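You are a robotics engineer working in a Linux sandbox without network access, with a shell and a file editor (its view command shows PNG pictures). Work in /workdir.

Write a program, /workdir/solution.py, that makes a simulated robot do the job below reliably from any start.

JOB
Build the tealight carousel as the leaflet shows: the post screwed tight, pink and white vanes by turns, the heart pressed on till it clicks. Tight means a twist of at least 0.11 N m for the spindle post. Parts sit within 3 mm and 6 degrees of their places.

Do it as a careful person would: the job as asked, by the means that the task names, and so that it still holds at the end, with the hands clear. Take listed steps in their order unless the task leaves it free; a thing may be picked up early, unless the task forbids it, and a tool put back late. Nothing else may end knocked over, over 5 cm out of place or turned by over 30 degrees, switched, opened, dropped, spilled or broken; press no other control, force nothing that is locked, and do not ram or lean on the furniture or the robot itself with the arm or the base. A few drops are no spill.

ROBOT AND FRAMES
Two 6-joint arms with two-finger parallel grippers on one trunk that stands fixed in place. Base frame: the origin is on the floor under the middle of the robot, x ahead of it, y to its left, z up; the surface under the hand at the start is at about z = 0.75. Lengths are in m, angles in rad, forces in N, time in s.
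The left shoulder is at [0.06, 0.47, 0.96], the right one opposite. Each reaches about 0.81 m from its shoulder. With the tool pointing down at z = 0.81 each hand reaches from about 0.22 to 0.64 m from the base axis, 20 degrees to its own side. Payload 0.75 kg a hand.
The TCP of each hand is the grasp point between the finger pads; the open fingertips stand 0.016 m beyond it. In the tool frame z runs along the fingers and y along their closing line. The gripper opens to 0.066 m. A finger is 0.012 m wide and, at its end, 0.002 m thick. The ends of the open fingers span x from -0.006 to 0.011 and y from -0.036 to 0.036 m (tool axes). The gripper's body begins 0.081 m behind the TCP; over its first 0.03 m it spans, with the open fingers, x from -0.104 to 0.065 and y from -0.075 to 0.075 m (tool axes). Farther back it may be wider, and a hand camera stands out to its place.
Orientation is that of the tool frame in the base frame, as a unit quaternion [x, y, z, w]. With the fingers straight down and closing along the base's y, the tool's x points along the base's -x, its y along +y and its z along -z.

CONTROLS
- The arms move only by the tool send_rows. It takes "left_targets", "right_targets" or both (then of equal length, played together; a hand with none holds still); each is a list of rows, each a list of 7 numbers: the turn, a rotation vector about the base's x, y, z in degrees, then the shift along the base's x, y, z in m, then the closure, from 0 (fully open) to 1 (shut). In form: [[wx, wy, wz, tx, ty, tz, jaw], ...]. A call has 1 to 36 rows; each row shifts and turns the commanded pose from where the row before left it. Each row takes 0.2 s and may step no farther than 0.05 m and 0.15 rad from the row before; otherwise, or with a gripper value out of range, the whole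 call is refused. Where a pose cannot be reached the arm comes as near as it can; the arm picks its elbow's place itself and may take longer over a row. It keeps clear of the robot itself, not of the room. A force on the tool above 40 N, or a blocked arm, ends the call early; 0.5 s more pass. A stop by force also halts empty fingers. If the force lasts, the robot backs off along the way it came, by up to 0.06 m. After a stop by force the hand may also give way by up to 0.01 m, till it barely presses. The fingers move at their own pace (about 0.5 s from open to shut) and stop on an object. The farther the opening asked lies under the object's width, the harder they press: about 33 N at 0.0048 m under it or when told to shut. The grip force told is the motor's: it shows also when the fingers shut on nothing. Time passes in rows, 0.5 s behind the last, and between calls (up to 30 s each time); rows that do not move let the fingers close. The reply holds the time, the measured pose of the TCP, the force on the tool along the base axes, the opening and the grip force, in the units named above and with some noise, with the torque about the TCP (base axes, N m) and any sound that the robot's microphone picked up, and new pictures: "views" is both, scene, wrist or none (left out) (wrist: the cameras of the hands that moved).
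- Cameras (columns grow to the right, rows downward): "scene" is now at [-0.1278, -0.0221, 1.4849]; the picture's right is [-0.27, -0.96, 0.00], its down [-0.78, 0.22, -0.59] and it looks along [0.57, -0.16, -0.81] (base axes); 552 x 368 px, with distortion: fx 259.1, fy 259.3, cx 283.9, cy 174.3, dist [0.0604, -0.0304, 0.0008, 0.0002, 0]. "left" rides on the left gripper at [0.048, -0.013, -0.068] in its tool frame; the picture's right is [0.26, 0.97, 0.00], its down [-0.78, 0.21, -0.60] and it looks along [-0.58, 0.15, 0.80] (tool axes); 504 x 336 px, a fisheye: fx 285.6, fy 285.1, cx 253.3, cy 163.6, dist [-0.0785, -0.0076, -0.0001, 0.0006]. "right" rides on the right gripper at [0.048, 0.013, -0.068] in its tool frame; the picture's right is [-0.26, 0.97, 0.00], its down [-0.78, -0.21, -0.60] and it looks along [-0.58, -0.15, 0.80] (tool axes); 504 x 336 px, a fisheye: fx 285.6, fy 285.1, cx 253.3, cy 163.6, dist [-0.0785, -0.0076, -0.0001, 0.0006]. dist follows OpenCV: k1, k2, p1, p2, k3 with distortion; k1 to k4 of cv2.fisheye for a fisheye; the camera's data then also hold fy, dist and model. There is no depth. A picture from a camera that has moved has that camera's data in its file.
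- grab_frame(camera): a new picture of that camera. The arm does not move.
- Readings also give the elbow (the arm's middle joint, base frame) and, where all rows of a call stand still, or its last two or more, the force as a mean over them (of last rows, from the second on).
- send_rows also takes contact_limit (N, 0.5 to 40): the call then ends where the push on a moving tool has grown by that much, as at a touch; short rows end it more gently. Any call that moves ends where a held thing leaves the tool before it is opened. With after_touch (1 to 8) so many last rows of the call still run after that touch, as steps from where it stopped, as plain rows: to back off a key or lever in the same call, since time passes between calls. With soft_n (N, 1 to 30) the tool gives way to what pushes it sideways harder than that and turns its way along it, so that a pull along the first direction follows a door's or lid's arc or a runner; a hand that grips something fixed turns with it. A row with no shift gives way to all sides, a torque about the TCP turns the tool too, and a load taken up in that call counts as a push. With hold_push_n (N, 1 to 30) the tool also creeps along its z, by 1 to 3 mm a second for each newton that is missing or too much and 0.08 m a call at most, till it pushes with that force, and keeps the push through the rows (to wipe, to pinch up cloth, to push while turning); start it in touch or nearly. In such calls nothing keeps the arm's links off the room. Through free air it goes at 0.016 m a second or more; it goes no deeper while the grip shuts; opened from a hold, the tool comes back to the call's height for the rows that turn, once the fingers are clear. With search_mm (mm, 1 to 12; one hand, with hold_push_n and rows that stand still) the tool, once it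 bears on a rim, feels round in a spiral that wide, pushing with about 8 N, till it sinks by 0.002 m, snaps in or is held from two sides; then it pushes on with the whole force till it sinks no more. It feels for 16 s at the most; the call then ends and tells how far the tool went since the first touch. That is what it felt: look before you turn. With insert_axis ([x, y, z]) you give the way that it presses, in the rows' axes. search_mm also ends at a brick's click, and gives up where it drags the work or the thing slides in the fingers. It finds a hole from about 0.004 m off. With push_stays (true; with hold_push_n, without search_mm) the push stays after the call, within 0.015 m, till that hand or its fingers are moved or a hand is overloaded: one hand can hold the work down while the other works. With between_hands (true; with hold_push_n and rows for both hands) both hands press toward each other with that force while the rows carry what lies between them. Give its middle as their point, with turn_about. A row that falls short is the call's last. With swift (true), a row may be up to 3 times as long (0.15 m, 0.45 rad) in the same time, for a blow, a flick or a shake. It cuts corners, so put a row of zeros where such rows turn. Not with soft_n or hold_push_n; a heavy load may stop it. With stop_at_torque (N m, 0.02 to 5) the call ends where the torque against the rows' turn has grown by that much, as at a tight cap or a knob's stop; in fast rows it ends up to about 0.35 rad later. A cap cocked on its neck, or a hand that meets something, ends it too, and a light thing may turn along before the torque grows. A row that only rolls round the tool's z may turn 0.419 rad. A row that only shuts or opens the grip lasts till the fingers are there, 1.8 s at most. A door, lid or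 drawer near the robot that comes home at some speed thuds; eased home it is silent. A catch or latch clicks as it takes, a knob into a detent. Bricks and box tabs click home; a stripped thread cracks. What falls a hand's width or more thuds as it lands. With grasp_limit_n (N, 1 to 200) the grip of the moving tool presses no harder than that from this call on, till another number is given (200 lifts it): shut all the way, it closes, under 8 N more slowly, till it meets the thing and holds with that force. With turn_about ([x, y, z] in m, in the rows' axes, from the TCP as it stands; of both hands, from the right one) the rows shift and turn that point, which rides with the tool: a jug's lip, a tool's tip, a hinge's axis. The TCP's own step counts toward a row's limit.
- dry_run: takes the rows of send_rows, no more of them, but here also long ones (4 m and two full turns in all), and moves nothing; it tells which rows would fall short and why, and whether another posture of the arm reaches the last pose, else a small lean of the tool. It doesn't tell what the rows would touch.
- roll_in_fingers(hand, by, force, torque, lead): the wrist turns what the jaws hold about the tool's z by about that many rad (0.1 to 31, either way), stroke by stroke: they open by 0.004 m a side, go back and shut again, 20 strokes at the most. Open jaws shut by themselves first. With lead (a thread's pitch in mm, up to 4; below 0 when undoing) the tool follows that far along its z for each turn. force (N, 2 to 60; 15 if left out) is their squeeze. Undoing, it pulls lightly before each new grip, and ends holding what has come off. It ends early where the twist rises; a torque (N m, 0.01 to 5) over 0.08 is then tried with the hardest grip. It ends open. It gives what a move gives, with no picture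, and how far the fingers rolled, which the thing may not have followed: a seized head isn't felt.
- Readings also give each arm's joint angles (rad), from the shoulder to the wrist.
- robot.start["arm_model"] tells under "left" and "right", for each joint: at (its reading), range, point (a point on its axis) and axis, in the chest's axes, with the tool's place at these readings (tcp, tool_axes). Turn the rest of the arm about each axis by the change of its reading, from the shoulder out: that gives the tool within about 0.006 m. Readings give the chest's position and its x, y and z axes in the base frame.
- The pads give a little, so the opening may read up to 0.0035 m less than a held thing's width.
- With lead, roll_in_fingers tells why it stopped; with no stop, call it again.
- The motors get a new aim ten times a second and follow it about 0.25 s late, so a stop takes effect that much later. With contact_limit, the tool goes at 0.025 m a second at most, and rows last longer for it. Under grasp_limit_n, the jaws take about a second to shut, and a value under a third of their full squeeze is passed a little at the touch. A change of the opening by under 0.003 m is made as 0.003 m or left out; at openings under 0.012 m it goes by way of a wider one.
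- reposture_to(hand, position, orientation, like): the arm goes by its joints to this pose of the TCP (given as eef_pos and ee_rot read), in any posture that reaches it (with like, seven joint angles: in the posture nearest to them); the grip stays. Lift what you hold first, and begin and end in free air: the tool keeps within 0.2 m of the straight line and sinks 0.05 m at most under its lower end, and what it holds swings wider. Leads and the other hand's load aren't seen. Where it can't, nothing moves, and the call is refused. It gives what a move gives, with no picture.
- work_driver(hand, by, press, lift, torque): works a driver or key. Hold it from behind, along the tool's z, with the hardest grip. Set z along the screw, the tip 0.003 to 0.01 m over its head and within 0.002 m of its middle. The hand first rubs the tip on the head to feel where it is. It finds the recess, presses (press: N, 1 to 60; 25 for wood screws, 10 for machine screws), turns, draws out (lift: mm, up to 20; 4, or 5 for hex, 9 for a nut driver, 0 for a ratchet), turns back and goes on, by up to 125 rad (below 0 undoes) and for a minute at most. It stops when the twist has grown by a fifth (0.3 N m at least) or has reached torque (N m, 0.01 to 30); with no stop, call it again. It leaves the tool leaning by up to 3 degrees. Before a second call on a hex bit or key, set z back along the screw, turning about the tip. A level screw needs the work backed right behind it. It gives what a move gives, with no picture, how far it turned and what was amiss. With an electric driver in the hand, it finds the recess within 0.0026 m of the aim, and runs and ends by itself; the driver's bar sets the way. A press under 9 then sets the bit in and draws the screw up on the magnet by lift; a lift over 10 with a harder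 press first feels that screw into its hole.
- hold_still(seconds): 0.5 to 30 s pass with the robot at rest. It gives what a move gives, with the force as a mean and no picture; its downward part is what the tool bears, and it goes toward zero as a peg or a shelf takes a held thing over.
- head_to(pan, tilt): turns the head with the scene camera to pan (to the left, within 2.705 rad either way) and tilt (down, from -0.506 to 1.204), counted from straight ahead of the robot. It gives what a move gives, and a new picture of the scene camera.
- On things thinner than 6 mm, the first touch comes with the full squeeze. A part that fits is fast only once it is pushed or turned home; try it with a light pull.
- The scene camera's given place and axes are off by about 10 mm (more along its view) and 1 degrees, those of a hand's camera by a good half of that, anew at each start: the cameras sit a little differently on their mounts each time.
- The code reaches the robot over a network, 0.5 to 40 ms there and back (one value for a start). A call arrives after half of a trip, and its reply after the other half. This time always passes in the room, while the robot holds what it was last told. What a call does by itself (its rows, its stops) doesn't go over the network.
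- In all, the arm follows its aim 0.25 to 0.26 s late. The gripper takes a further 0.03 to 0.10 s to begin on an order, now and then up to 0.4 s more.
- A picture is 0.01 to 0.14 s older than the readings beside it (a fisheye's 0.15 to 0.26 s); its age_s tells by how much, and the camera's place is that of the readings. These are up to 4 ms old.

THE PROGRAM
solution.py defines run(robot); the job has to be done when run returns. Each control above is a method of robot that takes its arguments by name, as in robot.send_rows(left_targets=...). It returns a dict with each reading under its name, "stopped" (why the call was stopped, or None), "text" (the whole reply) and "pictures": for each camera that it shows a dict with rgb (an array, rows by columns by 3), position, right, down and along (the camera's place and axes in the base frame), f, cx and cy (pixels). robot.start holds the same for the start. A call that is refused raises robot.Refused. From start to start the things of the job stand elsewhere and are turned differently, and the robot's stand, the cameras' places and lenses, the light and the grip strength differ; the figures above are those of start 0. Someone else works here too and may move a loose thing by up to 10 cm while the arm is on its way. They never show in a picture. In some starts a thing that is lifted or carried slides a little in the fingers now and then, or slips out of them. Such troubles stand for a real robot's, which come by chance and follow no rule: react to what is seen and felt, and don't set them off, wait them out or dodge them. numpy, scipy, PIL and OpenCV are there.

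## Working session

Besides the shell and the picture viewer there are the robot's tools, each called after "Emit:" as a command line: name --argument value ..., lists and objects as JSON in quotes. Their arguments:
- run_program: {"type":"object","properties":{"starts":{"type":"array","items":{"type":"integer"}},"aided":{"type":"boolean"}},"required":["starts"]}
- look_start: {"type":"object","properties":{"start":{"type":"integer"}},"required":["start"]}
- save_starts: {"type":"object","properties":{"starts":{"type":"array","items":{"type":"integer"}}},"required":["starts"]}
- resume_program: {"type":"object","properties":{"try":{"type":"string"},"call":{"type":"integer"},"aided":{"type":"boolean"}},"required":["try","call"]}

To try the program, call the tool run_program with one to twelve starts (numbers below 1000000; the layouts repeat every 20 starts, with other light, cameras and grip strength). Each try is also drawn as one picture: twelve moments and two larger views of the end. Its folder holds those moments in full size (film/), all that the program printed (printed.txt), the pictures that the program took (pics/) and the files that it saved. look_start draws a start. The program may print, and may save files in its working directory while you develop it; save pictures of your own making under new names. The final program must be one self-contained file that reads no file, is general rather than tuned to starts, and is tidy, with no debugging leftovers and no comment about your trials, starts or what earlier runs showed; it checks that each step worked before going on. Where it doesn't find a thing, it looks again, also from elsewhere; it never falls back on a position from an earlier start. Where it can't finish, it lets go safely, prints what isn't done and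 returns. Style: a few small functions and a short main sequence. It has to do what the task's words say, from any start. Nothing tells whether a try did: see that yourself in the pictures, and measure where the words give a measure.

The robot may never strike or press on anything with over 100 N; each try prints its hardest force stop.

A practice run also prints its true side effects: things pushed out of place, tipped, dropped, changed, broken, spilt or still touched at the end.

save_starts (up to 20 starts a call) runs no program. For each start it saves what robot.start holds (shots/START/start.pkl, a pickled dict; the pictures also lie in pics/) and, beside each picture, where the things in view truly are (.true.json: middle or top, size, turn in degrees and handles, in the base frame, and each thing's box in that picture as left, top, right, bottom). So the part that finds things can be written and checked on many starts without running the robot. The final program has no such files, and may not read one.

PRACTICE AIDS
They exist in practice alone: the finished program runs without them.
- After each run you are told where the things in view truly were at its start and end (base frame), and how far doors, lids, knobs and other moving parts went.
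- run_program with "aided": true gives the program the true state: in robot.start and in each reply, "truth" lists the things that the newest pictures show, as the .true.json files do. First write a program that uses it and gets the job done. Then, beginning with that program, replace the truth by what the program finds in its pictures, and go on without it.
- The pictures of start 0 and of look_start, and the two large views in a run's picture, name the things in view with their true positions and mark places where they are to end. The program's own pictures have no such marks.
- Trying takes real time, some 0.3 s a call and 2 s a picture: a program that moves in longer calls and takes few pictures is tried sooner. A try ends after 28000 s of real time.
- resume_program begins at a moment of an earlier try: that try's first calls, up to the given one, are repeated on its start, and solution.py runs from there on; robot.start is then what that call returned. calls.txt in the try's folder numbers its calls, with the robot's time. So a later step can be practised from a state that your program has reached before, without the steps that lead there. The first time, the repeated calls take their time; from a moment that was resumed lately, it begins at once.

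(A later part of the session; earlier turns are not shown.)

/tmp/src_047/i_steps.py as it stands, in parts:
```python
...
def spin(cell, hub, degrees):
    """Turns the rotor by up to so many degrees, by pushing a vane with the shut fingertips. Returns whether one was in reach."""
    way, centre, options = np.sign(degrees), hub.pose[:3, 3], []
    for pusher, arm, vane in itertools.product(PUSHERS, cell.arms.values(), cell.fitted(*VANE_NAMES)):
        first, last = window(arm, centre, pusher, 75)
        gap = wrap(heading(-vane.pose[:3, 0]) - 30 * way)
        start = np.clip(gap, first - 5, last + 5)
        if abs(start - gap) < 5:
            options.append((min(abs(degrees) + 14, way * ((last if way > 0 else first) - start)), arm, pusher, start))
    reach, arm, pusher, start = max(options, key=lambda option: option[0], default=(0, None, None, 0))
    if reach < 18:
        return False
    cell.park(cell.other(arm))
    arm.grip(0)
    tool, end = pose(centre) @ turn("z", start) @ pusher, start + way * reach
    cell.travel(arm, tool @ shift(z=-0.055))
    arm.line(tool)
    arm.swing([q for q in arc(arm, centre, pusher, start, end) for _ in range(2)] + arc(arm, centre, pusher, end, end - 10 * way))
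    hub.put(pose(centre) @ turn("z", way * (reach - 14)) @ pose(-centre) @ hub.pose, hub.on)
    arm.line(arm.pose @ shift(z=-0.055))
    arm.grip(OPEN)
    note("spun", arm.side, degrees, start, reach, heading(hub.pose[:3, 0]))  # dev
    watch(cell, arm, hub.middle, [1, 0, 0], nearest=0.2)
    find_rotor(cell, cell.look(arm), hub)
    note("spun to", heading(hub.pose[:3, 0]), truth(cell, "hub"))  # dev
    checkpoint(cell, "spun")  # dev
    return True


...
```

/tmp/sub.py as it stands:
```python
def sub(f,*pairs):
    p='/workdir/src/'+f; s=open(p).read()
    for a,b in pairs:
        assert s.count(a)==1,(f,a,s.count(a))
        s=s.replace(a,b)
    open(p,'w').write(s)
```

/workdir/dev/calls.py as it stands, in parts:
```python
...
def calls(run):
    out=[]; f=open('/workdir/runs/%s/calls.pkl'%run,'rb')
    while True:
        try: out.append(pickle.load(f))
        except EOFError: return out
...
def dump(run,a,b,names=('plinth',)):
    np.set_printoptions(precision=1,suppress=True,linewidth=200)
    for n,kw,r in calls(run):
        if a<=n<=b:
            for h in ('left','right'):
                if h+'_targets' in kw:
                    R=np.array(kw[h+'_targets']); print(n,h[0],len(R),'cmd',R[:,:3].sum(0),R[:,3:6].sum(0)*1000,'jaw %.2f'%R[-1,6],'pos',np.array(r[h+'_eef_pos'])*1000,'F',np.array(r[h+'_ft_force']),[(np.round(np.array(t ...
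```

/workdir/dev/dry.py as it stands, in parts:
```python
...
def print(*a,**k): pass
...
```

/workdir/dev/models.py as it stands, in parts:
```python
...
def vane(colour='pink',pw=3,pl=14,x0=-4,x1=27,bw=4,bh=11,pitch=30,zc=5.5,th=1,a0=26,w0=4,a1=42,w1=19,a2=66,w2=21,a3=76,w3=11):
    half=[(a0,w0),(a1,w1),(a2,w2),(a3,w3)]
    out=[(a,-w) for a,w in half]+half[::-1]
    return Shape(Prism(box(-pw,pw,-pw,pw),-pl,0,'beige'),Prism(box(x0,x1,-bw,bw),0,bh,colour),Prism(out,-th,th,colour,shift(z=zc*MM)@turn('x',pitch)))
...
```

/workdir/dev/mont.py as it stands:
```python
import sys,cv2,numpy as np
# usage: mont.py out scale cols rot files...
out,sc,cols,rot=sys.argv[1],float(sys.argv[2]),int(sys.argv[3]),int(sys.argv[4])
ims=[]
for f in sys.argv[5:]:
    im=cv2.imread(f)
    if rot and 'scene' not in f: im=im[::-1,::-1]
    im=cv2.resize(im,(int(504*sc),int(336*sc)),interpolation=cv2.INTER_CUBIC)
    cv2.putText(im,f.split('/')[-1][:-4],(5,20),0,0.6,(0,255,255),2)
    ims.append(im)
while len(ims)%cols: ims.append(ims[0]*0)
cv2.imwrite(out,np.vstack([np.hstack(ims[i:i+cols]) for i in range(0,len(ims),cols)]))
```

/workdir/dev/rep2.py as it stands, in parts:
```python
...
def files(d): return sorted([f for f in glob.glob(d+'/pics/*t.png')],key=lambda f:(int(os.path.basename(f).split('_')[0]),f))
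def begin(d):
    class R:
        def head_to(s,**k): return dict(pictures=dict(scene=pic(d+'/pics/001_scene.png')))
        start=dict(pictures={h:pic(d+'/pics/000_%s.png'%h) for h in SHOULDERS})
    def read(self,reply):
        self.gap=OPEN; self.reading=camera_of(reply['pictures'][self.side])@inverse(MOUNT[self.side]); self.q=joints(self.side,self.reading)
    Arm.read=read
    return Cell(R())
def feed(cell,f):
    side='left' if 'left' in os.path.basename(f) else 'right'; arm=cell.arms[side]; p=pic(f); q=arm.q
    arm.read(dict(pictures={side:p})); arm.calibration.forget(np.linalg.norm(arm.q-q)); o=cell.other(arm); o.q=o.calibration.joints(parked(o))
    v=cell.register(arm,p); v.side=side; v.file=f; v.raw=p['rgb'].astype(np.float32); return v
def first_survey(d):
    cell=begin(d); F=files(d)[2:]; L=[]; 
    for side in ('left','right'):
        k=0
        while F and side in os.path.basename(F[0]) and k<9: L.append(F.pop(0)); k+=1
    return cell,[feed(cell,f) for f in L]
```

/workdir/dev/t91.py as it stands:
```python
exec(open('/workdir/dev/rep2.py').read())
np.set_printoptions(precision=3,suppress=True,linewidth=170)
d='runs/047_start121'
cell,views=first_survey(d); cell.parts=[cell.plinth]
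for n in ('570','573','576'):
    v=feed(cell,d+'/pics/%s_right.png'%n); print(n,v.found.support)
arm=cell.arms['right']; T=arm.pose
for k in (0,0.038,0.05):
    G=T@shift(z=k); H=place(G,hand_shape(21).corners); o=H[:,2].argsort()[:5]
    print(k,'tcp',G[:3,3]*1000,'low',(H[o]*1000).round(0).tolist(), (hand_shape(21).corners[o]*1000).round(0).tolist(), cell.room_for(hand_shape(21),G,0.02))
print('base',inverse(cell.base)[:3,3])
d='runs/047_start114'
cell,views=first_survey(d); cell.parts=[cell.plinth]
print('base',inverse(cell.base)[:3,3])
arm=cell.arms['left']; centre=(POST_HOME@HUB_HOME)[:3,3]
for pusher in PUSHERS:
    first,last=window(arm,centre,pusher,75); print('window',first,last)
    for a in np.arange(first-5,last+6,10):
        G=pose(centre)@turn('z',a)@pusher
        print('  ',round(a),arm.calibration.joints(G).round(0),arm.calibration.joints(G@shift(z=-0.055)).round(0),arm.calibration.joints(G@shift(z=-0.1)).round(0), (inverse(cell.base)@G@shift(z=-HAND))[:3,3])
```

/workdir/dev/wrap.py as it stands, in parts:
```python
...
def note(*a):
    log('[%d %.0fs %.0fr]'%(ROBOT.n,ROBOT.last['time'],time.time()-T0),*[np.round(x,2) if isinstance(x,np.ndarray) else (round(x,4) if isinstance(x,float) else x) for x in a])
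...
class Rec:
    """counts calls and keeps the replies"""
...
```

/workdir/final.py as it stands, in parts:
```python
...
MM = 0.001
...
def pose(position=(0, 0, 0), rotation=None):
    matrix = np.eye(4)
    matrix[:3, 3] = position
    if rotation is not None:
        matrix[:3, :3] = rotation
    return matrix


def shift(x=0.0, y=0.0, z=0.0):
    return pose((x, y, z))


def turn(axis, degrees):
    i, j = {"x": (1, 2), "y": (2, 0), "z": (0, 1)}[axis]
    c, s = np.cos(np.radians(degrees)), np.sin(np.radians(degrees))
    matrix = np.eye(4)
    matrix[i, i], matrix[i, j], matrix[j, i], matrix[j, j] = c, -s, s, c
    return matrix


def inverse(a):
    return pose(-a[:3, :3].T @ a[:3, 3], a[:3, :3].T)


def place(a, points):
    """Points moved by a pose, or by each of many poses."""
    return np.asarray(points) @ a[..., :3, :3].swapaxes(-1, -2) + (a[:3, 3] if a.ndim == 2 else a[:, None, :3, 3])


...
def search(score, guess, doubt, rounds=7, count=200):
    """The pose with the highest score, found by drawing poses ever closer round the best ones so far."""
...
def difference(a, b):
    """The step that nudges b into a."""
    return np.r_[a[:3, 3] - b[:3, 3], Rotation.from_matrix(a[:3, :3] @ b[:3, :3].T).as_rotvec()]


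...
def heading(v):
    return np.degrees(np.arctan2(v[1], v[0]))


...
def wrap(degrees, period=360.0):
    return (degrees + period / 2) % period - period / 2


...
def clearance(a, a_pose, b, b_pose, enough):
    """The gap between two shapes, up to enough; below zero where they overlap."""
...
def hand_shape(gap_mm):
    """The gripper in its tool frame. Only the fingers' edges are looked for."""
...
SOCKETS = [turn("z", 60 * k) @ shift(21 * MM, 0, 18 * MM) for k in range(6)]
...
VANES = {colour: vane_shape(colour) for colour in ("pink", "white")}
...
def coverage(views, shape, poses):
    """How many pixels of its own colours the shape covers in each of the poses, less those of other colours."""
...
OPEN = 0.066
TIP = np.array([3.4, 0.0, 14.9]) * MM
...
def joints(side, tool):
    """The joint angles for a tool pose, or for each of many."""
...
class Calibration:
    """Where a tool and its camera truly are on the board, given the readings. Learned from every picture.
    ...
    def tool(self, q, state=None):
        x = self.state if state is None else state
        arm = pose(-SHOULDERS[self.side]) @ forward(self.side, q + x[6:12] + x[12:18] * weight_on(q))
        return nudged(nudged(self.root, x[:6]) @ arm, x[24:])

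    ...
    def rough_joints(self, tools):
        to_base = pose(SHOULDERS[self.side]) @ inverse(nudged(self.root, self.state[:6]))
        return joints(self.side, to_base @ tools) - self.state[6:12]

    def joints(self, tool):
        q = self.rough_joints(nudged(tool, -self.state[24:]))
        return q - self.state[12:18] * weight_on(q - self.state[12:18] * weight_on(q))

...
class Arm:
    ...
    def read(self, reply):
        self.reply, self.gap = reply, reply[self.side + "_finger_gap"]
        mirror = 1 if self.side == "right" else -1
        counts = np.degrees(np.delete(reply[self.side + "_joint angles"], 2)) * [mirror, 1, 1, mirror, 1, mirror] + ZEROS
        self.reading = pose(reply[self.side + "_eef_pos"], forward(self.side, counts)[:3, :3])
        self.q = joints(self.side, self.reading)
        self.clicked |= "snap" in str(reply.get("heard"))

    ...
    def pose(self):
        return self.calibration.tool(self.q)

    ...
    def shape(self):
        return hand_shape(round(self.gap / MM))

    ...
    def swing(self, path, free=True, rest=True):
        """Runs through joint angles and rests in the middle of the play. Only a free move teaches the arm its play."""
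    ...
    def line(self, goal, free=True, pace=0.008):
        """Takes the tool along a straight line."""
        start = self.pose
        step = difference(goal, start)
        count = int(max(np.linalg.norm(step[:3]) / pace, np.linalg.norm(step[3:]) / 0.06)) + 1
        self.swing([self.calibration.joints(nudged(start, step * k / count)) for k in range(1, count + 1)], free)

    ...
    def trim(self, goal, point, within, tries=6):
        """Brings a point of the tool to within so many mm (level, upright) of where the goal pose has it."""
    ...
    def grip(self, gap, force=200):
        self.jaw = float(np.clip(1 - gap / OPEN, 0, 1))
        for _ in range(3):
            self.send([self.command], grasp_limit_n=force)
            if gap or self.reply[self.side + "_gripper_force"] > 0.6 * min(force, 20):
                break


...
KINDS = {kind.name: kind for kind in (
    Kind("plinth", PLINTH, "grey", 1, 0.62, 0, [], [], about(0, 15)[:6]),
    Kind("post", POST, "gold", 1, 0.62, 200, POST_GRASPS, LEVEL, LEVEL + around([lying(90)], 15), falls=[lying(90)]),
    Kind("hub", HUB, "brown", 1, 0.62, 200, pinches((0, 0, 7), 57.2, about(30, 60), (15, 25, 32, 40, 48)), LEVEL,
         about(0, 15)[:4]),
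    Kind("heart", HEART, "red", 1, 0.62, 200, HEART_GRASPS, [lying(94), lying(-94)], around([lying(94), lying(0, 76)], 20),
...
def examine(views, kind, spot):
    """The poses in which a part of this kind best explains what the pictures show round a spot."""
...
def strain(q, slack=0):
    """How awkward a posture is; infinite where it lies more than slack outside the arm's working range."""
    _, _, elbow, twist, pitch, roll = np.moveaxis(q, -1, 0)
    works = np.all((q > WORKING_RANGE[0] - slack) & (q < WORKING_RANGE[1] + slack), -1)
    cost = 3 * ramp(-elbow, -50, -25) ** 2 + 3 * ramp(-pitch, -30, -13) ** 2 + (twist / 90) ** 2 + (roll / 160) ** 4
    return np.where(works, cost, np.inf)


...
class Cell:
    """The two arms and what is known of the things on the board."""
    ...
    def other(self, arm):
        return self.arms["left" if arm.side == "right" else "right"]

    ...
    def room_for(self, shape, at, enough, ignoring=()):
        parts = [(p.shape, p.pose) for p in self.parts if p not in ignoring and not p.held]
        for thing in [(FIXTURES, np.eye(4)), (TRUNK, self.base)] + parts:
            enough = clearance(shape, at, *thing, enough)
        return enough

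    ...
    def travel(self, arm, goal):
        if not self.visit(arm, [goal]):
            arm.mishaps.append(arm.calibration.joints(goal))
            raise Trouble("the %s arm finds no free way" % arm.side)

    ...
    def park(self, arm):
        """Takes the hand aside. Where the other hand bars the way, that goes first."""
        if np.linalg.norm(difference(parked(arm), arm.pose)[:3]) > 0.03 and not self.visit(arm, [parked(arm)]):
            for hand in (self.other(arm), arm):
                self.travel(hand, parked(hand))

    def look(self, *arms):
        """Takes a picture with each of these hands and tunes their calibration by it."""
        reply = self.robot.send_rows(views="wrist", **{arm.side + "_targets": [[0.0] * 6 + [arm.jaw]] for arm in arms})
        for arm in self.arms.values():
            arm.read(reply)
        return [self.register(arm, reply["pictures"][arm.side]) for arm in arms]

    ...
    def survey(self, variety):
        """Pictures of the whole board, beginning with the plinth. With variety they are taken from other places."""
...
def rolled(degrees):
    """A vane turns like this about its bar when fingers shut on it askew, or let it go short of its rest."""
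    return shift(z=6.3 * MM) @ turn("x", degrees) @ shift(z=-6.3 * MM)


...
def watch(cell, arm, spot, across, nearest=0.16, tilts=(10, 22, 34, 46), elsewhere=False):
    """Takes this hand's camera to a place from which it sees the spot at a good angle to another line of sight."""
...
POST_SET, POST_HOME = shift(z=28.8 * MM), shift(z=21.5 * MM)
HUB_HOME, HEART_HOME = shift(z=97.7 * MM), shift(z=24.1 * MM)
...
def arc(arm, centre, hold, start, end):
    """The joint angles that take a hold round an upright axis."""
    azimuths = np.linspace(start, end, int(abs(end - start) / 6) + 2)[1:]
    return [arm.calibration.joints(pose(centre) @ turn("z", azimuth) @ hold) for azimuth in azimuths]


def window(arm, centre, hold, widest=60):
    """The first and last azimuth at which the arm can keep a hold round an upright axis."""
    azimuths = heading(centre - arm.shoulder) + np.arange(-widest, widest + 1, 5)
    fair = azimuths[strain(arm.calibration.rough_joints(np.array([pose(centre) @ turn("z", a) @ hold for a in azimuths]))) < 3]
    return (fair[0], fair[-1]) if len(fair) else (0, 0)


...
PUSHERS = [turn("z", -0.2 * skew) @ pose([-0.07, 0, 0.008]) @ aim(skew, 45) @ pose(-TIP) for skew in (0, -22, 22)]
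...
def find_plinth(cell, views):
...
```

```bash
cd /workdir; f=$(grep -l "at 43 N" runs/0[34]*/log.txt); echo $f; grep -B12 -A3 "at 43 N" $f | cut -c1-220
cat > solution.py <<'E'
exec(open('/workdir/dev/wrap.py').read())
import sys
def F(arm): return np.array(arm.reply[arm.side+'_ft_force'])
def run(robot):
    cell=Cell(Rec(robot)); cell.survey(False); cell.parts=[cell.plinth]
    plinth=[t for t in robot.start['truth'] if 'plinth' in t['name']][0]['centre']
    if plinth[0]>0.52:
        arm=cell.arms['right']; cell.park(cell.other(arm)); arm.grip(0.021)
        G=pickle.load(open('/workdir/d4/hover121.pkl','rb'))
        cell.travel(arm,G); cell.look(arm); arm.line(G@shift(z=0.03))
        for k in np.r_[34:58:2]:
            try: arm.trim(G@shift(z=k*MM),TIP,(0.8,0.8),1)
            except Trouble as t: note('TROUBLE',t); break
            H=place(arm.pose,arm.shape.corners); o=H[:,2].argsort()[:2]
            note('step',k,(place(G@shift(z=k*MM),TIP)-place(arm.pose,TIP))*1000,F(arm),np.array(arm.reply['right_wrist_torque']),(H[o]*1000).round(0).tolist())
        robot.head_to(pan=-0.55,tilt=0.95)
        o=cell.arms['left']; o.grip(OPEN); watch(cell,o,np.array([-0.11,-0.2,0.02]),[0,0,1],nearest=0.3,tilts=(46,58)); cell.look(o)
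        arm.line(arm.pose@shift(z=-0.05),free=False)
    else:
        arm=cell.arms['left']; cell.park(cell.other(arm)); arm.grip(0); centre=(POST_HOME@HUB_HOME)[:3,3]
        for pusher,way,k in ((PUSHERS[0],1,0),(PUSHERS[2],-1,1),(PUSHERS[1],1,0)):
            w=window(arm,centre,pusher,75)
            for extra in (-10,0,5):
                start=w[k]-way*extra; tool=pose(centre)@turn('z',start)@pusher
                try:
                    cell.travel(arm,tool@shift(z=-0.055)); note('hover',extra,arm.q,F(arm))
                    arm.line(tool); note('  at',arm.q,F(arm))
                    arm.swing([q for q in arc(arm,centre,pusher,start,start+40*way) for _ in range(2)]); note('  swung',arm.q,F(arm))
                except Trouble as t:
                    note('TROUBLE',arm.q,F(arm),t); robot.head_to(pan=0.3,tilt=0.8); return
E
cat >> dev/t91.py <<'E'
d='runs/047_start121'
cell,views=first_survey(d); cell.parts=[cell.plinth]
for n in ('570','573','576'): v=feed(cell,d+'/pics/%s_right.png'%n)
pickle.dump(cell.arms['right'].pose,open('d4/hover121.pkl','wb'))
E
OMP_NUM_THREADS=1 python dev/t91.py >/dev/null; ls -la d4/hover121.pkl
```

```text
runs/033_start44/log.txt
[889 1933s 2335r]    fit 182 white vane sup 0.93 n 180 [-0.91  0.5  -0.72] [ -9.9 -13.1  -0.8] sd [0.19 0.44 0.99]
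[892 1941s 2341r]    fit 183 white vane sup 0.86 n 178 [-0.26 -0.1  -0.72] [-0.5 -0.3  0.3] sd [0.16 0.5  0.29]
[892 1941s 2341r]    fit 184 white vane sup 0.87 n 359 [ 0.32  0.43 -0.03] [ 0.1 -0.1 -0.1] sd [0.09 0.13 0.15]
[894 1945s 2344r]       trim [ 0.55 -3.22 -4.81] [1.1 3.4 1.3]
[895 1946s 2346r]       trim [ 0.24 -2.7  -5.08] [-4.5 -5.1  7.9]
[896 1947s 2348r]       trim [ 0.28 -2.67 -5.4 ] [-5.  -3.8  9.3]
[897 1949s 2350r]       trim [ 0.18 -2.77 -5.2 ] [-6.5 -2.4 12.8]
[898 1950s 2352r]       trim [ 0.05 -2.9  -5.18] [-6.3 -4.4 13. ]
[899 1951s 2353r]       trim [ 0.22 -2.74 -5.16] [-7.5 -8.9 15.2]
[901 1954s 2358r]       trim [  5.07 -11.99 -10.47] [-11.2  -1.5  24.4]
[902 1956s 2360r]       trim [  5.07 -11.88 -10.49] [-16.3 -12.4  29. ]
[903 1958s 2363r]       trim [  5.07 -11.78 -10.49] [-15.2 -10.2  31.3]
[904 1960s 2364r] STOPPED stopped in row 5 (right hand): the force on the tool passed its limit at 43 N (the readings are from after the stop); the commanded pose is now the measured one
[904 1960s 2364r] TROUBLE the right arm was stopped in row 5 (right hand): the force on the tool passed its limit at 43 N (the readings are from after the stop); the commanded pose is now the measured one miss) < 5 * MM 
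[904 1960s 2364r] CHECKPOINT trouble
[947 2062s 2463r]    fit 185 plinth sup 0.75 n 6648 [-0.03  0.06 -0.03] [-0.  -0.   0.1] sd [0.06 0.06 0.05]
[947 2062s 2463r]    fit 186 hub sup 0.81 n 945 [ 0.11 -0.18 -0.14] [-0.3  0.5  0.8] sd [0.1  0.09 0.05]
--
[1575 3312s 3766r]    fit 320 heart sup 0.81 n 147 [-0.03 -0.05  0.04] [-0. -0.  0.] sd [0.18 0.25 0.14]
[1575 3312s 3766r]   miss [ 0.16 -0.17 -0.45 -0.03  0.88  0.54]
[1575 3312s 3766r]       trim [-0.16  0.17  0.45] [ 1.2 -1.5  1.6]
[1575 3312s 3766r] CHECKPOINT aligned
[1576 3314s 3769r]     lower [-0.18  0.15  0.18] [-0.7  2.4  0.7]
[1577 3315s 3772r]     lower [ 0.19 -0.03  1.25] [-0.1  2.5  0.9]
[1578 3317s 3774r]     lower [ 0.29 -0.1   0.83] [ 1.9 -1.5  0.6]
[1579 3318s 3776r]     lower [ 0.53 -0.18  1.12] [ 1.5 -2.5 -0.6]
[1580 3319s 3780r]    fit 321 hub sup 0.90 n 79 [ 0.05 -0.17  0.13] [ 0.3 -0.2 -0.4] sd [0.14 0.29 0.25]
[1580 3319s 3780r]    fit 322 heart sup 0.82 n 147 [ 0.09 -0.02 -0.13] [-0.1 -0.1  0.1] sd [0.18 0.23 0.15]
[1580 3319s 3780r]   miss [ 0.6   0.13  0.86 -0.27  1.1   1.42]
[1580 3319s 3780r] CHECKPOINT heart set
[1581 3320s 3782r]   press 2 [-0.62 -0.73 32.48] [3.94, -4.68, 2.56] ['stops so far: 1, the hardest at 43 N'] ['stopped', 'text', 'time', 'chest position', 'chest axes', 'head pan, tilt', 'stops so far', 'truth', 'pictur
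[1582 3322s 3785r]   press 5 [-1.03 -0.72 30.86] [3.77, -2.69, 4.84] ['stops so far: 1, the hardest at 43 N'] ['stopped', 'text', 'time', 'chest position', 'chest axes', 'head pan, tilt', 'stops so far', 'truth', 'pictur
[1583 3323s 3788r]   press 9 [-1.06 -0.93 25.54] [7.22, -5.93, 6.25] ['stops so far: 1, the hardest at 43 N'] ['stopped', 'text', 'time', 'chest position', 'chest axes', 'head pan, tilt', 'stops so far', 'truth', 'pictur
[1584 3324s 3791r]   press 13 [-0.59 -0.3  24.04] [7.35, -7.75, 14.53] ['heard: snap', 'stops so far: 1, the hardest at 43 N'] ['stopped', 'text', 'time', 'chest position', 'chest axes', 'head pan, tilt', 'heard', 'stops
[1585 3325s 3795r]   press 17 [-0.51 -0.29 24.04] [5.32, -5.79, 19.78] ['stops so far: 1, the hardest at 43 N'] ['stopped', 'text', 'time', 'chest position', 'chest axes', 'head pan, tilt', 'stops so far', 'truth', 'pict
[1586 3326s 3798r]   press 21 [-0.41 -0.18 23.92] [3.02, -3.57, 23.82] ['stops so far: 1, the hardest at 43 N'] ['stopped', 'text', 'time', 'chest position', 'chest axes', 'head pan, tilt', 'stops so far', 'truth', 'pict
[1587 3327s 3801r]   press 25 [-0.44 -0.26 23.82] [4.98, -4.43, 27.68] ['stops so far: 1, the hardest at 43 N'] ['stopped', 'text', 'time', 'chest position', 'chest axes', 'head pan, tilt', 'stops so far', 'truth', 'pict
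[1588 3328s 3803r]   press 29 [-0.51 -0.35 23.21] [3.65, -2.99, 30.74] ['stops so far: 1, the hardest at 43 N'] ['stopped', 'text', 'time', 'chest position', 'chest axes', 'head pan, tilt', 'stops so far', 'truth', 'pict
[1589 3329s 3807r]    fit 323 hub sup 0.77 n 73 [-0.67  0.09 -0.06] [-0.  -0.8  0.3] sd [0.17 0.33 0.4 ]
[1589 3329s 3807r]    fit 324 heart sup 0.74 n 141 [ 0.2  -0.24  0.69] [ 0.2  0.2 -0.1] sd [0.23 0.25 0.15]
[1589 3329s 3807r]   miss [  1.39   0.26 -10.16  -0.82   2.23   0.93]
-rw-r--r-- 1 agent agent 278 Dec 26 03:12 d4/hover121.pkl
```

Emit:
run_program --starts '[114,115]' --aided true

```text
start 114: the program ran to its end; ended at 178 s after 70 calls; force stops 0; side effects: none; picture: runs/048_start114/film.png
truly, at the start (base frame, m): pink tealight middle [0.35, 0.12, 0.77], turned -90.0 degrees; pink tealight middle [0.29, 0.08, 0.767], turned -172.0 degrees; pink tealight middle [0.292, -0.074, 0.768], turned 50.0 degrees; pink tealight middle [0.381, -0.145, 0.77], turned 83.0 degrees; rotor hub middle [0.636, -0.33, 0.768], turned -70.0 degrees; pink vane middle [0.479, -0.131, 0.77], turned 1.0 degrees; white vane middle [0.515, 0.137, 0.77], turned 73.0 degrees; pink vane middle [0.456, 0.217, 0.78], turned 0.0 degrees; white vane middle [0.507, -0.249, 0.766], turned -24.0 degrees; pink vane middle [0.477, -0.337, 0.766], turned 93.0 degrees; white vane middle [0.554, 0.295, 0.77], turned -23.0 degrees; spindle post middle [0.58, 0.135, 0.828], turned -90.0 degrees; heart finial middle [0.624, -0.156, 0.767], turned -35.0 degrees; carousel plinth middle [0.49, -0.015, 0.775], turned -90.0 degrees; carousel kit board middle [0.47, -0.015, 0.764], turned -90.0 degrees
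truly, at the end (base frame, m): pink tealight middle [0.35, 0.12, 0.77], turned -90.0 degrees; pink tealight middle [0.29, 0.08, 0.767], turned -172.0 degrees; pink tealight middle [0.292, -0.074, 0.768], turned 50.0 degrees; pink tealight middle [0.381, -0.145, 0.77], turned 83.0 degrees; rotor hub middle [0.636, -0.33, 0.768], turned -70.0 degrees; pink vane middle [0.479, -0.131, 0.77], turned 1.0 degrees; white vane middle [0.515, 0.137, 0.77], turned 73.0 degrees; pink vane middle [0.456, 0.217, 0.78], turned 0.0 degrees; white vane middle [0.507, -0.249, 0.766], turned -24.0 degrees; pink vane middle [0.477, -0.337, 0.766], turned 93.0 degrees; white vane middle [0.554, 0.295, 0.77], turned -23.0 degrees; spindle post middle [0.58, 0.135, 0.828], turned -90.0 degrees; heart finial middle [0.624, -0.156, 0.767], turned -35.0 degrees; carousel plinth middle [0.49, -0.015, 0.775], turned -90.0 degrees; carousel kit board middle [0.47, -0.015, 0.764], turned -90.0 degrees; carousel leaflet middle [0.777, 0.018, 0.883], turned -94.0 degrees

start 115: the program ran to its end; ended at 114 s after 62 calls; force stops 0; side effects: none; picture: runs/048_start115/film.png
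truly, at the start (base frame, m): pink tealight middle [0.4, 0.17, 0.77], turned -90.0 degrees; pink tealight middle [0.381, 0.068, 0.77], turned 126.0 degrees; pink tealight middle [0.398, -0.04, 0.77], turned 174.0 degrees; pink tealight middle [0.336, -0.086, 0.766], turned -18.0 degrees; rotor hub middle [0.63, -0.115, 0.768], turned -90.0 degrees; pink vane middle [0.506, -0.135, 0.78], turned 0.0 degrees; white vane middle [0.506, 0.205, 0.78], turned 0.0 degrees; pink vane middle [0.506, 0.267, 0.78], turned 0.0 degrees; white vane middle [0.506, -0.197, 0.78], turned 0.0 degrees; pink vane middle [0.551, -0.272, 0.77], turned 55.0 degrees; white vane middle [0.591, 0.346, 0.77], turned -119.0 degrees; spindle post middle [0.63, 0.185, 0.828], turned -90.0 degrees; heart finial middle [0.396, -0.148, 0.767], turned -60.0 degrees; carousel kit board middle [0.52, 0.035, 0.764], turned -90.0 degrees; carousel plinth middle [0.54, 0.035, 0.775], turned -90.0 degrees
truly, at the end (base frame, m): pink tealight middle [0.4, 0.17, 0.77], turned -90.0 degrees; pink tealight middle [0.381, 0.068, 0.77], turned 126.0 degrees; pink tealight middle [0.398, -0.04, 0.77], turned 174.0 degrees; pink tealight middle [0.336, -0.086, 0.766], turned -18.0 degrees; rotor hub middle [0.63, -0.115, 0.768], turned -90.0 degrees; pink vane middle [0.506, -0.135, 0.78], turned 0.0 degrees; white vane middle [0.506, 0.205, 0.78], turned 0.0 degrees; pink vane middle [0.506, 0.267, 0.78], turned 0.0 degrees; white vane middle [0.506, -0.197, 0.78], turned 0.0 degrees; pink vane middle [0.551, -0.272, 0.77], turned 55.0 degrees; white vane middle [0.591, 0.346, 0.77], turned -119.0 degrees; spindle post middle [0.63, 0.185, 0.828], turned -90.0 degrees; heart finial middle [0.396, -0.148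, 0.767], turned -60.0 degrees; carousel kit board middle [0.52, 0.035, 0.764], turned -90.0 degrees; carousel plinth middle [0.54, 0.035, 0.775], turned -90.0 degrees; carousel leaflet middle [0.821, -0.042, 0.883], turned -96.0 degrees
```

```bash
cd /workdir; grep -v " reg \| fit " runs/048_start114/log.txt | cut -c1-200; grep -v " reg \| fit \| trim" runs/048_start115/log.txt | cut -c1-200; ls runs/048_start115/pics | tail -6
```

```text
[44 90s 66r] hover -10 [-28.26  51.51  52.79 -41.35  68.38  86.8 ] [ 8.6 -5.5  0.1]
[45 92s 67r]   at [-31.83  56.88  50.72 -42.2   63.31  86.29] [ 9.1 -5.5 -0.4]
[46 96s 69r]   swung [-44.7   37.9   85.08 -34.45  17.97  48.75] [ 3.  -2.  -1.4]
[47 99s 70r] hover 0 [-26.71  63.57  29.88 -39.57  84.07  86.52] [-4.1  2.1 -2. ]
[48 102s 72r]   at [-31.4   67.29  30.47 -39.86  77.62  86.48] [ 8.6 -5.4  0.2]
[49 106s 74r]   swung [-40.38  40.78  80.68 -44.5   27.91  67.69] [ 5.5 -3.  -3.3]
[50 109s 75r] hover 5 [-26.76  76.37   6.46 -39.75  95.28  81.48] [13.7 -5.7 -2.6]
[51 111s 76r]   at [-31.07  78.74   7.24 -39.48  90.52  82.02] [-9.7  5.8  0.5]
[52 116s 79r]   swung [-38.3   42.88  77.58 -46.71  33.28  73.76] [ 7.3 -5.7 -2.5]
[53 121s 81r] hover -10 [-72.14  51.93  52.54  52.28  72.63 -94.17] [-1.4  2.7 -1.2]
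[54 124s 82r]   at [-68.02  56.59  51.75  53.25  66.99 -94.01] [-2.7  4.5 -1.3]
[55 128s 84r]   swung [-55.17  38.86  84.16  52.3   21.54 -62.08] [ 1.6 -1.9 -2.5]
[56 130s 85r] hover 0 [-73.39  64.42  29.67  50.42  87.46 -93.17] [  4.1 -15.3   0. ]
[57 133s 87r]   at [-68.92  66.67  32.38  50.96  81.62 -94.21] [ 1.9 -5.6 -0.2]
[58 137s 88r]   swung [-59.37  40.91  80.39  58.52  31.67 -77.31] [ 3.7 -5.7 -3.4]
[59 140s 90r] hover 5 [-73.31  78.33   0.    51.33 101.43 -86.64] [-2.4  4.7  2.5]
[60 142s 91r]   at [-69.27  77.24  11.39  50.6   92.53 -90.43] [-5.4 13.1 -0.2]
[61 147s 93r]   swung [-61.41  43.21  77.27  59.18  37.46 -82.46] [ 4.1 -7.3 -2.2]
[62 152s 95r] hover -10 [-28.01  53.37  49.7  -41.19  74.64  91.48] [-5.   2.8 -0.9]
[63 155s 96r]   at [-32.22  58.24  47.96 -41.53  69.41  90.37] [ 7.  -3.9 -1.3]
[64 159s 98r]   swung [-44.7   39.09  84.14 -43.52  22.32  62.59] [ 3.3 -3.5 -3. ]
[65 161s 99r] hover 0 [-27.16  67.81  21.48 -39.31  92.14  88.76] [-12.6   7.9  -2. ]
[66 164s 100r]   at [-31.57  67.72  30.2  -39.87  82.94  91.8 ] [-7.3  4.4 -1.6]
[67 168s 102r]   swung [-40.3   41.6   79.44 -47.52  33.28  75.95] [ 5.5 -4.5 -3.1]
[68 170s 103r] hover 5 [-27.38  76.01   4.88 -40.08 100.72  86.45] [-7.5  4.5  0.7]
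[69 173s 105r]   at [-31.13  83.09   0.   -40.28  97.82  84.71] [-7.   3.4  1.7]
[70 178s 106r]   swung [-38.32  44.13  76.36 -48.9   38.7   81.05] [ 6.3 -5.  -2.3]
[46 90s 68r] step 34 [-0.49 -0.3   0.46] [2.3 0.  0. ] [ 0.06 -0.02  0.01] [[-107.0, -409.0, 12.0], [-112.0, -307.0, 14.0]]
[47 91s 68r] step 36 [ 0.15 -0.73  0.13] [ 1.6 -0.2  0.8] [-0.01 -0.04 -0.05] [[-109.0, -407.0, 11.0], [-113.0, -305.0, 13.0]]
[48 92s 69r] step 38 [ 0.11 -0.06 -0.5 ] [2.4 0.4 1.6] [-0.02  0.01  0.03] [[-109.0, -406.0, 11.0], [-113.0, -304.0, 13.0]]
[49 94s 70r] step 40 [-0.31  0.51 -0.24] [0.  0.2 0.5] [ 0.02 -0.01 -0.01] [[-109.0, -405.0, 9.0], [-113.0, -303.0, 12.0]]
[50 95s 70r] step 42 [-0.17  0.18 -0.27] [0.1 0.1 0.6] [ 0.    0.02 -0.02] [[-109.0, -403.0, 8.0], [-114.0, -301.0, 11.0]]
[51 96s 71r] step 44 [-0.21 -0.26  0.09] [ 1.2  0.1 -0.1] [ 0.   -0.02 -0.07] [[-110.0, -401.0, 7.0], [-114.0, -299.0, 9.0]]
[52 98s 72r] step 46 [-0.05 -0.6   0.05] [-0.3 -0.5  0.6] [-0.02 -0.02 -0.08] [[-110.0, -399.0, 6.0], [-114.0, -297.0, 8.0]]
[53 99s 73r] step 48 [ 0.1   0.27 -0.07] [ 0.7  0.  -1.5] [ 0.05 -0.02 -0.05] [[-111.0, -398.0, 5.0], [-115.0, -296.0, 7.0]]
[54 100s 73r] step 50 [-0.63  0.33 -0.03] [ 2.1 -0.2 -1.2] [0.07 0.04 0.  ] [[-110.0, -396.0, 4.0], [-115.0, -294.0, 6.0]]
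[55 102s 74r] step 52 [ 0.28 -0.19 -0.03] [ 1.3 -0.1 -1. ] [-0.02 -0.02 -0.06] [[-112.0, -394.0, 3.0], [-116.0, -292.0, 5.0]]
[56 103s 75r] step 54 [-0.12 -0.33 -0.08] [ 1.  -0.6  0.4] [ 0.01  0.03 -0.1 ] [[-111.0, -392.0, 2.0], [-116.0, -290.0, 4.0]]
[57 104s 76r] step 56 [ 0.14  0.25 -0.09] [ 3.8  0.6 -0.8] [ 0.01  0.04 -0.06] [[-112.0, -391.0, 1.0], [-116.0, -289.0, 3.0]]
057_right.json
057_right.png
074_scene.json
074_scene.png
077_left.json
077_left.png
```

```bash
cd /workdir; export OMP_NUM_THREADS=1; cat > dev/t92.py <<'E'
exec(open('/workdir/dev/rep2.py').read())
np.set_printoptions(precision=3,suppress=True,linewidth=170)
d='runs/047_start114'
cell,views=first_survey(d); cell.parts=[cell.plinth]
find_plinth(cell,views); print(cell.plinth.pose[:3,3])
for group in (['957_left','957_right'],['1014_left','1016_left','1018_left','1020_left']):
    V=[feed(cell,d+'/pics/%s.png'%n) for n in group]
    for v in V: v.screens=[]
    yaws=np.arange(0,360,2); P=np.array([POST_HOME@HUB_HOME@turn('z',y)@SOCKETS[0] for y in yaws])
    for c in ('pink','white'):
        s=coverage(V,VANES[c],P); pk=[k for k in range(len(s)) if s[k]>=np.roll(s,-k+8)[:17].max() and s[k]>0.5*s.max()]
        print(group[0],c,[(int(wrap(heading(-P[k][:3,0]))),round(float(s[k]),2)) for k in pk])
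v=feed(cell,d+'/pics/984_left.png'); print(cell.arms['left'].q)
E
python dev/t92.py; rm -f v/*.png;  python dev/mont.py v/a.png 1.2 2 0 runs/047_start114/pics/957_left.png runs/047_start114/pics/1014_left.png runs/047_start114/pics/1018_left.png runs/047_start114/film/10_1909s.png
```

```text
[0. 0. 0.]
957_left pink [(-12, 6426.78), (106, 6206.24)]
957_left white [(-72, 5165.89), (48, 5523.61)]
1014_left pink [(-12, 10451.85)]
1014_left white [(46, 9201.67)]
[ -32.706   46.933   74.57     5.29    83.936 -152.275]
```

View /workdir/v/a.png

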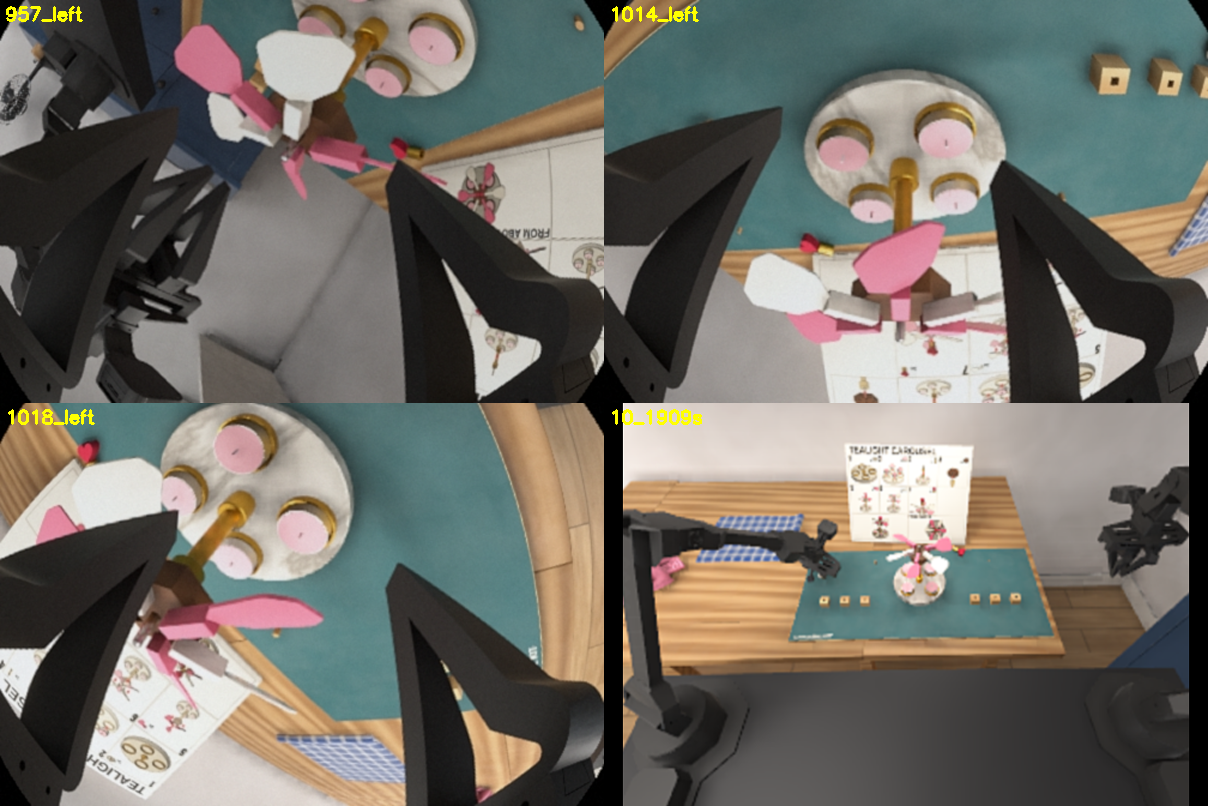

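```bash
cd /workdir; export OMP_NUM_THREADS=1; cat > dev/t93.py <<'E'
exec(open('/workdir/dev/rep2.py').read())
np.set_printoptions(precision=2,suppress=True,linewidth=170)
d='runs/047_start121'
cell,views=first_survey(d); cell.parts=[cell.plinth]
K=KINDS['pink vane']
def show_(V,tag):
    o=max(examine(V,K,np.array([-0.125,-0.325,0])),key=lambda x:x[0])[2]
    print(tag,o.support,o.pose[:3,3]*1000,'x',o.pose[:3,0],'z',o.pose[:3,2]); return o.pose
V=[feed(cell,d+'/pics/%s_right.png'%n) for n in ('570','573','576')]
P=show_(V,'before'); T=cell.arms['right'].pose@shift(z=0.05)
best=min(((np.linalg.norm(difference(P@rolled(r)@g.tool,T)*[1,1,1,.1,.1,.1]),r,k) for r in K.rolls for k,g in enumerate(K.grasps))); print(best)
g=K.grasps[best[2]]; G=P@rolled(best[1])@g.tool; print('grasp',g.width,g.tool[:3,3]*1000,g.tool[:3,:3])
for gap in (40,21,10):
    for b in (0,4,8,12,20): print(gap,b,round(1000*clearance(hand_shape(gap),G@shift(z=-b*MM),K.shape,P,0.02),1),round(1000*cell.room_for(hand_shape(gap),G@shift(z=-b*MM),0.02),1))
F=[f for f in files(d) if 600<int(os.path.basename(f).split('_')[0])<660 and 'right' in os.path.basename(f)]
print([os.path.basename(f)[:3] for f in F])
V=[feed(cell,f) for f in F[:9]]; show_(V,'after')
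for f in F[9:14]:
    v=feed(cell,f); a=cell.arms['right']; print(f[-13:],a.pose[:3,3]*1000,a.pose[:3,2],a.q)
E
python dev/t93.py
```

```text
before 0.945091 [-126.08 -285.82   12.95] x [-0.17 -0.97 -0.18] z [ 0.58 -0.25  0.77]
(np.float64(0.0011744408770737891), 12, 1)
grasp 0.0096 [10.9  -0.   17.58] [[ 0.72  0.   -0.69]
 [ 0.   -1.    0.  ]
 [-0.69 -0.   -0.72]]
40 0 9.3 3.6
40 4 9.7 4.6
40 8 10.0 5.1
40 12 10.2 6.1
40 20 11.1 8.0
21 0 4.0 8.8
21 4 4.0 10.5
21 8 3.8 11.5
21 12 3.7 12.0
21 20 4.0 13.8
10 0 -0.8 11.2
10 4 -1.0 13.3
10 8 -1.0 14.7
10 12 -1.0 15.9
10 20 1.9 17.3
['611', '613', '615', '617', '620', '622', '624', '626', '628']
after 0.9560548 [-121.4  -285.62   13.15] x [-0.22 -0.96 -0.19] z [ 0.58 -0.28  0.77]
```

```bash
cd /workdir; export OMP_NUM_THREADS=1; cat > dev/t94.py <<'E'
exec(open('/workdir/dev/rep2.py').read())
rng=np.random.default_rng(0)
cell=begin('runs/047_start114')
def options(cell,centre,heads,degrees,mode,W):
    way=np.sign(degrees); out=[]
    for (k,pusher),arm,h in itertools.product(enumerate(PUSHERS),cell.arms.values(),heads):
        first,last=W[k,arm.side]; gap=wrap(h-30*way); s=5 if mode=='old' else 0
        start=np.clip(gap,first-s,last+s)
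        if abs(start-gap)<5: out.append((min(abs(degrees)+14,way*((last if way>0 else first)-start)),arm,pusher,start))
    return max(out,key=lambda o:o[0],default=(0,None,None,0))
def fine(arm,centre,hold,widest,step):
    az=heading(centre-arm.shoulder)+np.arange(-widest,widest+1,step)
    fair=az[strain(arm.calibration.rough_joints(np.array([pose(centre)@turn('z',a)@hold for a in az])))<3]
    return (fair[0],fair[-1]) if len(fair) else (0,0)
for px,py in ((.49,-.065),(.49,.035),(.49,.085),(.54,-.065),(.54,-.015),(.54,.035),(.57,.06)):
    base=inverse(shift(px,py,.759))
    for a in cell.arms.values():
        a.calibration=Calibration(a.side,base,MOUNT[a.side]); a.shoulder=a.calibration.root[:3,3]
    centre=(POST_HOME@HUB_HOME)[:3,3]; row=[]
    for mode in ('old','new','fine'):
        W={(k,a.side):fine(a,centre,p,75,1 if mode=='fine' else 5) for k,p in enumerate(PUSHERS) for a in cell.arms.values()}
        rng=np.random.default_rng(1); spins=[];res=[];elb=[];pit=[]
        for trial in range(150):
            seats=[heading(centre-a.shoulder) for a in cell.arms.values()]
            yaw=np.mean(seats)+30+rng.normal(0,6); filled=[]; n=0
            for i in range(6):
                seat=seats[rng.integers(2)]
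                holes=[h for h in range(6) if h not in filled and (i==0 or i>2 or (h-filled[0])%2==0)]
                def effort(o):
                    if not filled or abs(o[1])<16: return abs(o[1])
                    pushed=np.r_[np.linspace(-30*np.sign(o[1]),o[1]-16*np.sign(o[1]),90),o[1]]
                    far=np.abs(wrap(pushed[:,None]+[wrap(yaw+60*f) for f in filled])).min(1).max()
                    return abs(o[1])+100*max(far-100,0)
                for _ in range(9):
                    hole,way=min(((h,wrap(seat-yaw-60*h)+m) for h in holes for m in (0,360,-360)),key=effort)
                    if not filled or abs(way)<16: break
                    reach,arm,pusher,start=options(cell,centre,[wrap(yaw+60*f) for f in filled],way,mode,W)
                    if reach<18: break
                    T=pose(centre)@turn('z',start)@pusher; E=pose(centre)@turn('z',start+np.sign(way)*reach)@pusher
                    elb.append(min(arm.calibration.joints(X@shift(z=b))[2] for X in (T,E) for b in (0,-0.055)))
                    yaw+=np.sign(way)*(reach-14)+rng.normal(0,4); n+=1
                res.append(abs(wrap(way))); filled.append(hole); yaw+=rng.normal(0,3)
            spins.append(n)
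        res=np.array(res);elb=np.array(elb)
        row.append('%s spins %.1f off>20 %.3f max %d elbow<15 %.3f min %d'%(mode,np.mean(spins),(res>20).mean(),res.max(),(elb<15).mean(),elb.min()))
    print(px,py,' | '.join(row))
E
python dev/t94.py
```

```text
0.49 -0.065 old spins 7.3 off>20 0.052 max 29 elbow<15 0.026 min 0 | new spins 7.5 off>20 0.042 max 28 elbow<15 0.000 min 24 | fine spins 7.5 off>20 0.042 max 28 elbow<15 0.000 min 24
0.49 0.035 old spins 7.3 off>20 0.057 max 28 elbow<15 0.026 min 0 | new spins 7.4 off>20 0.047 max 28 elbow<15 0.000 min 20 | fine spins 7.4 off>20 0.063 max 29 elbow<15 0.000 min 15
0.49 0.085 old spins 7.3 off>20 0.048 max 28 elbow<15 0.020 min 13 | new spins 7.5 off>20 0.044 max 28 elbow<15 0.000 min 33 | fine spins 7.5 off>20 0.047 max 28 elbow<15 0.000 min 28
0.54 -0.065 old spins 7.5 off>20 0.016 max 25 elbow<15 0.062 min 0 | new spins 7.5 off>20 0.027 max 28 elbow<15 0.000 min 26 | fine spins 7.5 off>20 0.023 max 28 elbow<15 0.000 min 18
0.54 -0.015 old spins 7.7 off>20 0.021 max 25 elbow<15 0.043 min 0 | new spins 7.7 off>20 0.023 max 27 elbow<15 0.000 min 26 | fine spins 7.7 off>20 0.024 max 27 elbow<15 0.000 min 23
0.54 0.035 old spins 7.6 off>20 0.040 max 29 elbow<15 0.086 min 0 | new spins 7.7 off>20 0.023 max 25 elbow<15 0.000 min 26 | fine spins 7.6 off>20 0.038 max 29 elbow<15 0.000 min 23
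0.57 0.06 old spins 7.7 off>20 0.018 max 23 elbow<15 0.090 min 0 | new spins 7.8 off>20 0.017 max 23 elbow<15 0.000 min 25 | fine spins 7.7 off>20 0.017 max 26 elbow<15 0.000 min 21
```

```bash
cd /workdir; export OMP_NUM_THREADS=1; cat > dev/t95.py <<'E'
import pickle,glob,numpy as np,re
tot=0
for d in sorted(glob.glob('runs/035_*')+glob.glob('runs/038_*')+glob.glob('runs/04[125]_*')):
    try: f=open(d+'/calls.pkl','rb')
    except: continue
    L={}
    for l in open(d+'/log.txt'):
        m=re.match(r'\[(\d+) ',l)
        if m and not re.search(r' reg | fit | trim |CHECK',l): L[int(m.group(1))]=l.split(']',1)[1].strip()[:40]
    out=[]
    while True:
        try: n,kw,r=pickle.load(f)
        except: break
        tot+=1
        for s in ('left','right'):
            if s+'_targets' in kw:
                q=np.degrees(r[s+'_joint angles']); e=q[3]-11.15; F=np.linalg.norm(r[s+'_ft_force'])
                if e<14 or abs(q[5])<9 or F>26:
                    nxt=min([k for k in L if k>=n],default=None)
                    out.append('%d e%d p%d F%d %s'%(n,e,q[5],F,L.get(nxt,'')[:22]))
    if out: print(d[5:],len(out),'; '.join(out[:7]))
print(tot)
E
python dev/t95.py
```

```text
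035_start54 8 180 e64 p6 F2 gripped tealight right; 181 e64 p6 F2 gripped tealight right; 182 e63 p7 F2 gripped tealight right; 183 e64 p7 F4 gripped tealight right; 184 e61 p7 F2 gripped tealight right; 185 e61 p7 F2 gripped tealight right; 186 e61 p8 F2 miss [  2.97   1.98   
035_start56 3 315 e88 p7 F2 stroke 7 4.7 [ 0.07  0; 316 e88 p7 F3 stroke 7 4.7 [ 0.07  0; 317 e88 p7 F2 stroke 7 4.7 [ 0.07  0
035_start57 2 855 e105 p5 F5 spun left -52.9902 16.; 856 e105 p7 F1 spun left -52.9902 16.
035_start62 3 483 e1 p86 F4 TROUBLE the pink vane ; 488 e5 p87 F7 laying [-0.72 -0.8   1; 489 e4 p87 F4 laying [-0.72 -0.8   1
035_start63 1 570 e85 p8 F4 spun right 49.0047 -4.
038_start66 15 278 e79 p7 F3 relax [ 0.14  0.04 -0.; 279 e79 p7 F3 relax [ 0.14  0.04 -0.; 280 e79 p7 F4 relax [ 0.14  0.04 -0.; 281 e79 p7 F5 relax [ 0.14  0.04 -0.; 282 e80 p6 F5 relax [ 0.14  0.04 -0.; 283 e80 p5 F7 relax [ 0.14  0.04 -0.; 284 e80 p4 F7 relax [ 0.14  0.04 -0.
038_start67 1 686 e12 p83 F15 miss [ 0.49 -0.73  8.5
038_start72 1 620 e100 p8 F5 spun right 55.6605 -16Traceback (most recent call last):
  File "/workdir/dev/t95.py", line 7, in <module>
    for l in open(d+'/log.txt'):
             ~~~~^^^^^^^^^^^^^^
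FileNotFoundError: [Errno 2] No such file or directory: 'runs/041_start3/log.txt'
```

```bash
cd /workdir; export OMP_NUM_THREADS=1; cat /tmp/sub.py; python - <<'E'
exec(open('/tmp/sub.py').read())
sub('i_steps.py',("        first, last = window(arm, centre, pusher, 75)\n        gap = wrap(heading(-vane.pose[:3, 0]) - 30 * way)\n        start = np.clip(gap, first - 5, last + 5)\n",
 "        first, last = window(arm, centre, pusher, 75)\n        gap = wrap(heading(-vane.pose[:3, 0]) - 30 * way)\n        start = np.clip(gap, first, last)\n")) if False else None
E
```

```text
def sub(f,*pairs):
    p='/workdir/src/'+f; s=open(p).read()
    for a,b in pairs:
        assert s.count(a)==1,(f,a,s.count(a))
        s=s.replace(a,b)
    open(p,'w').write(s)
```

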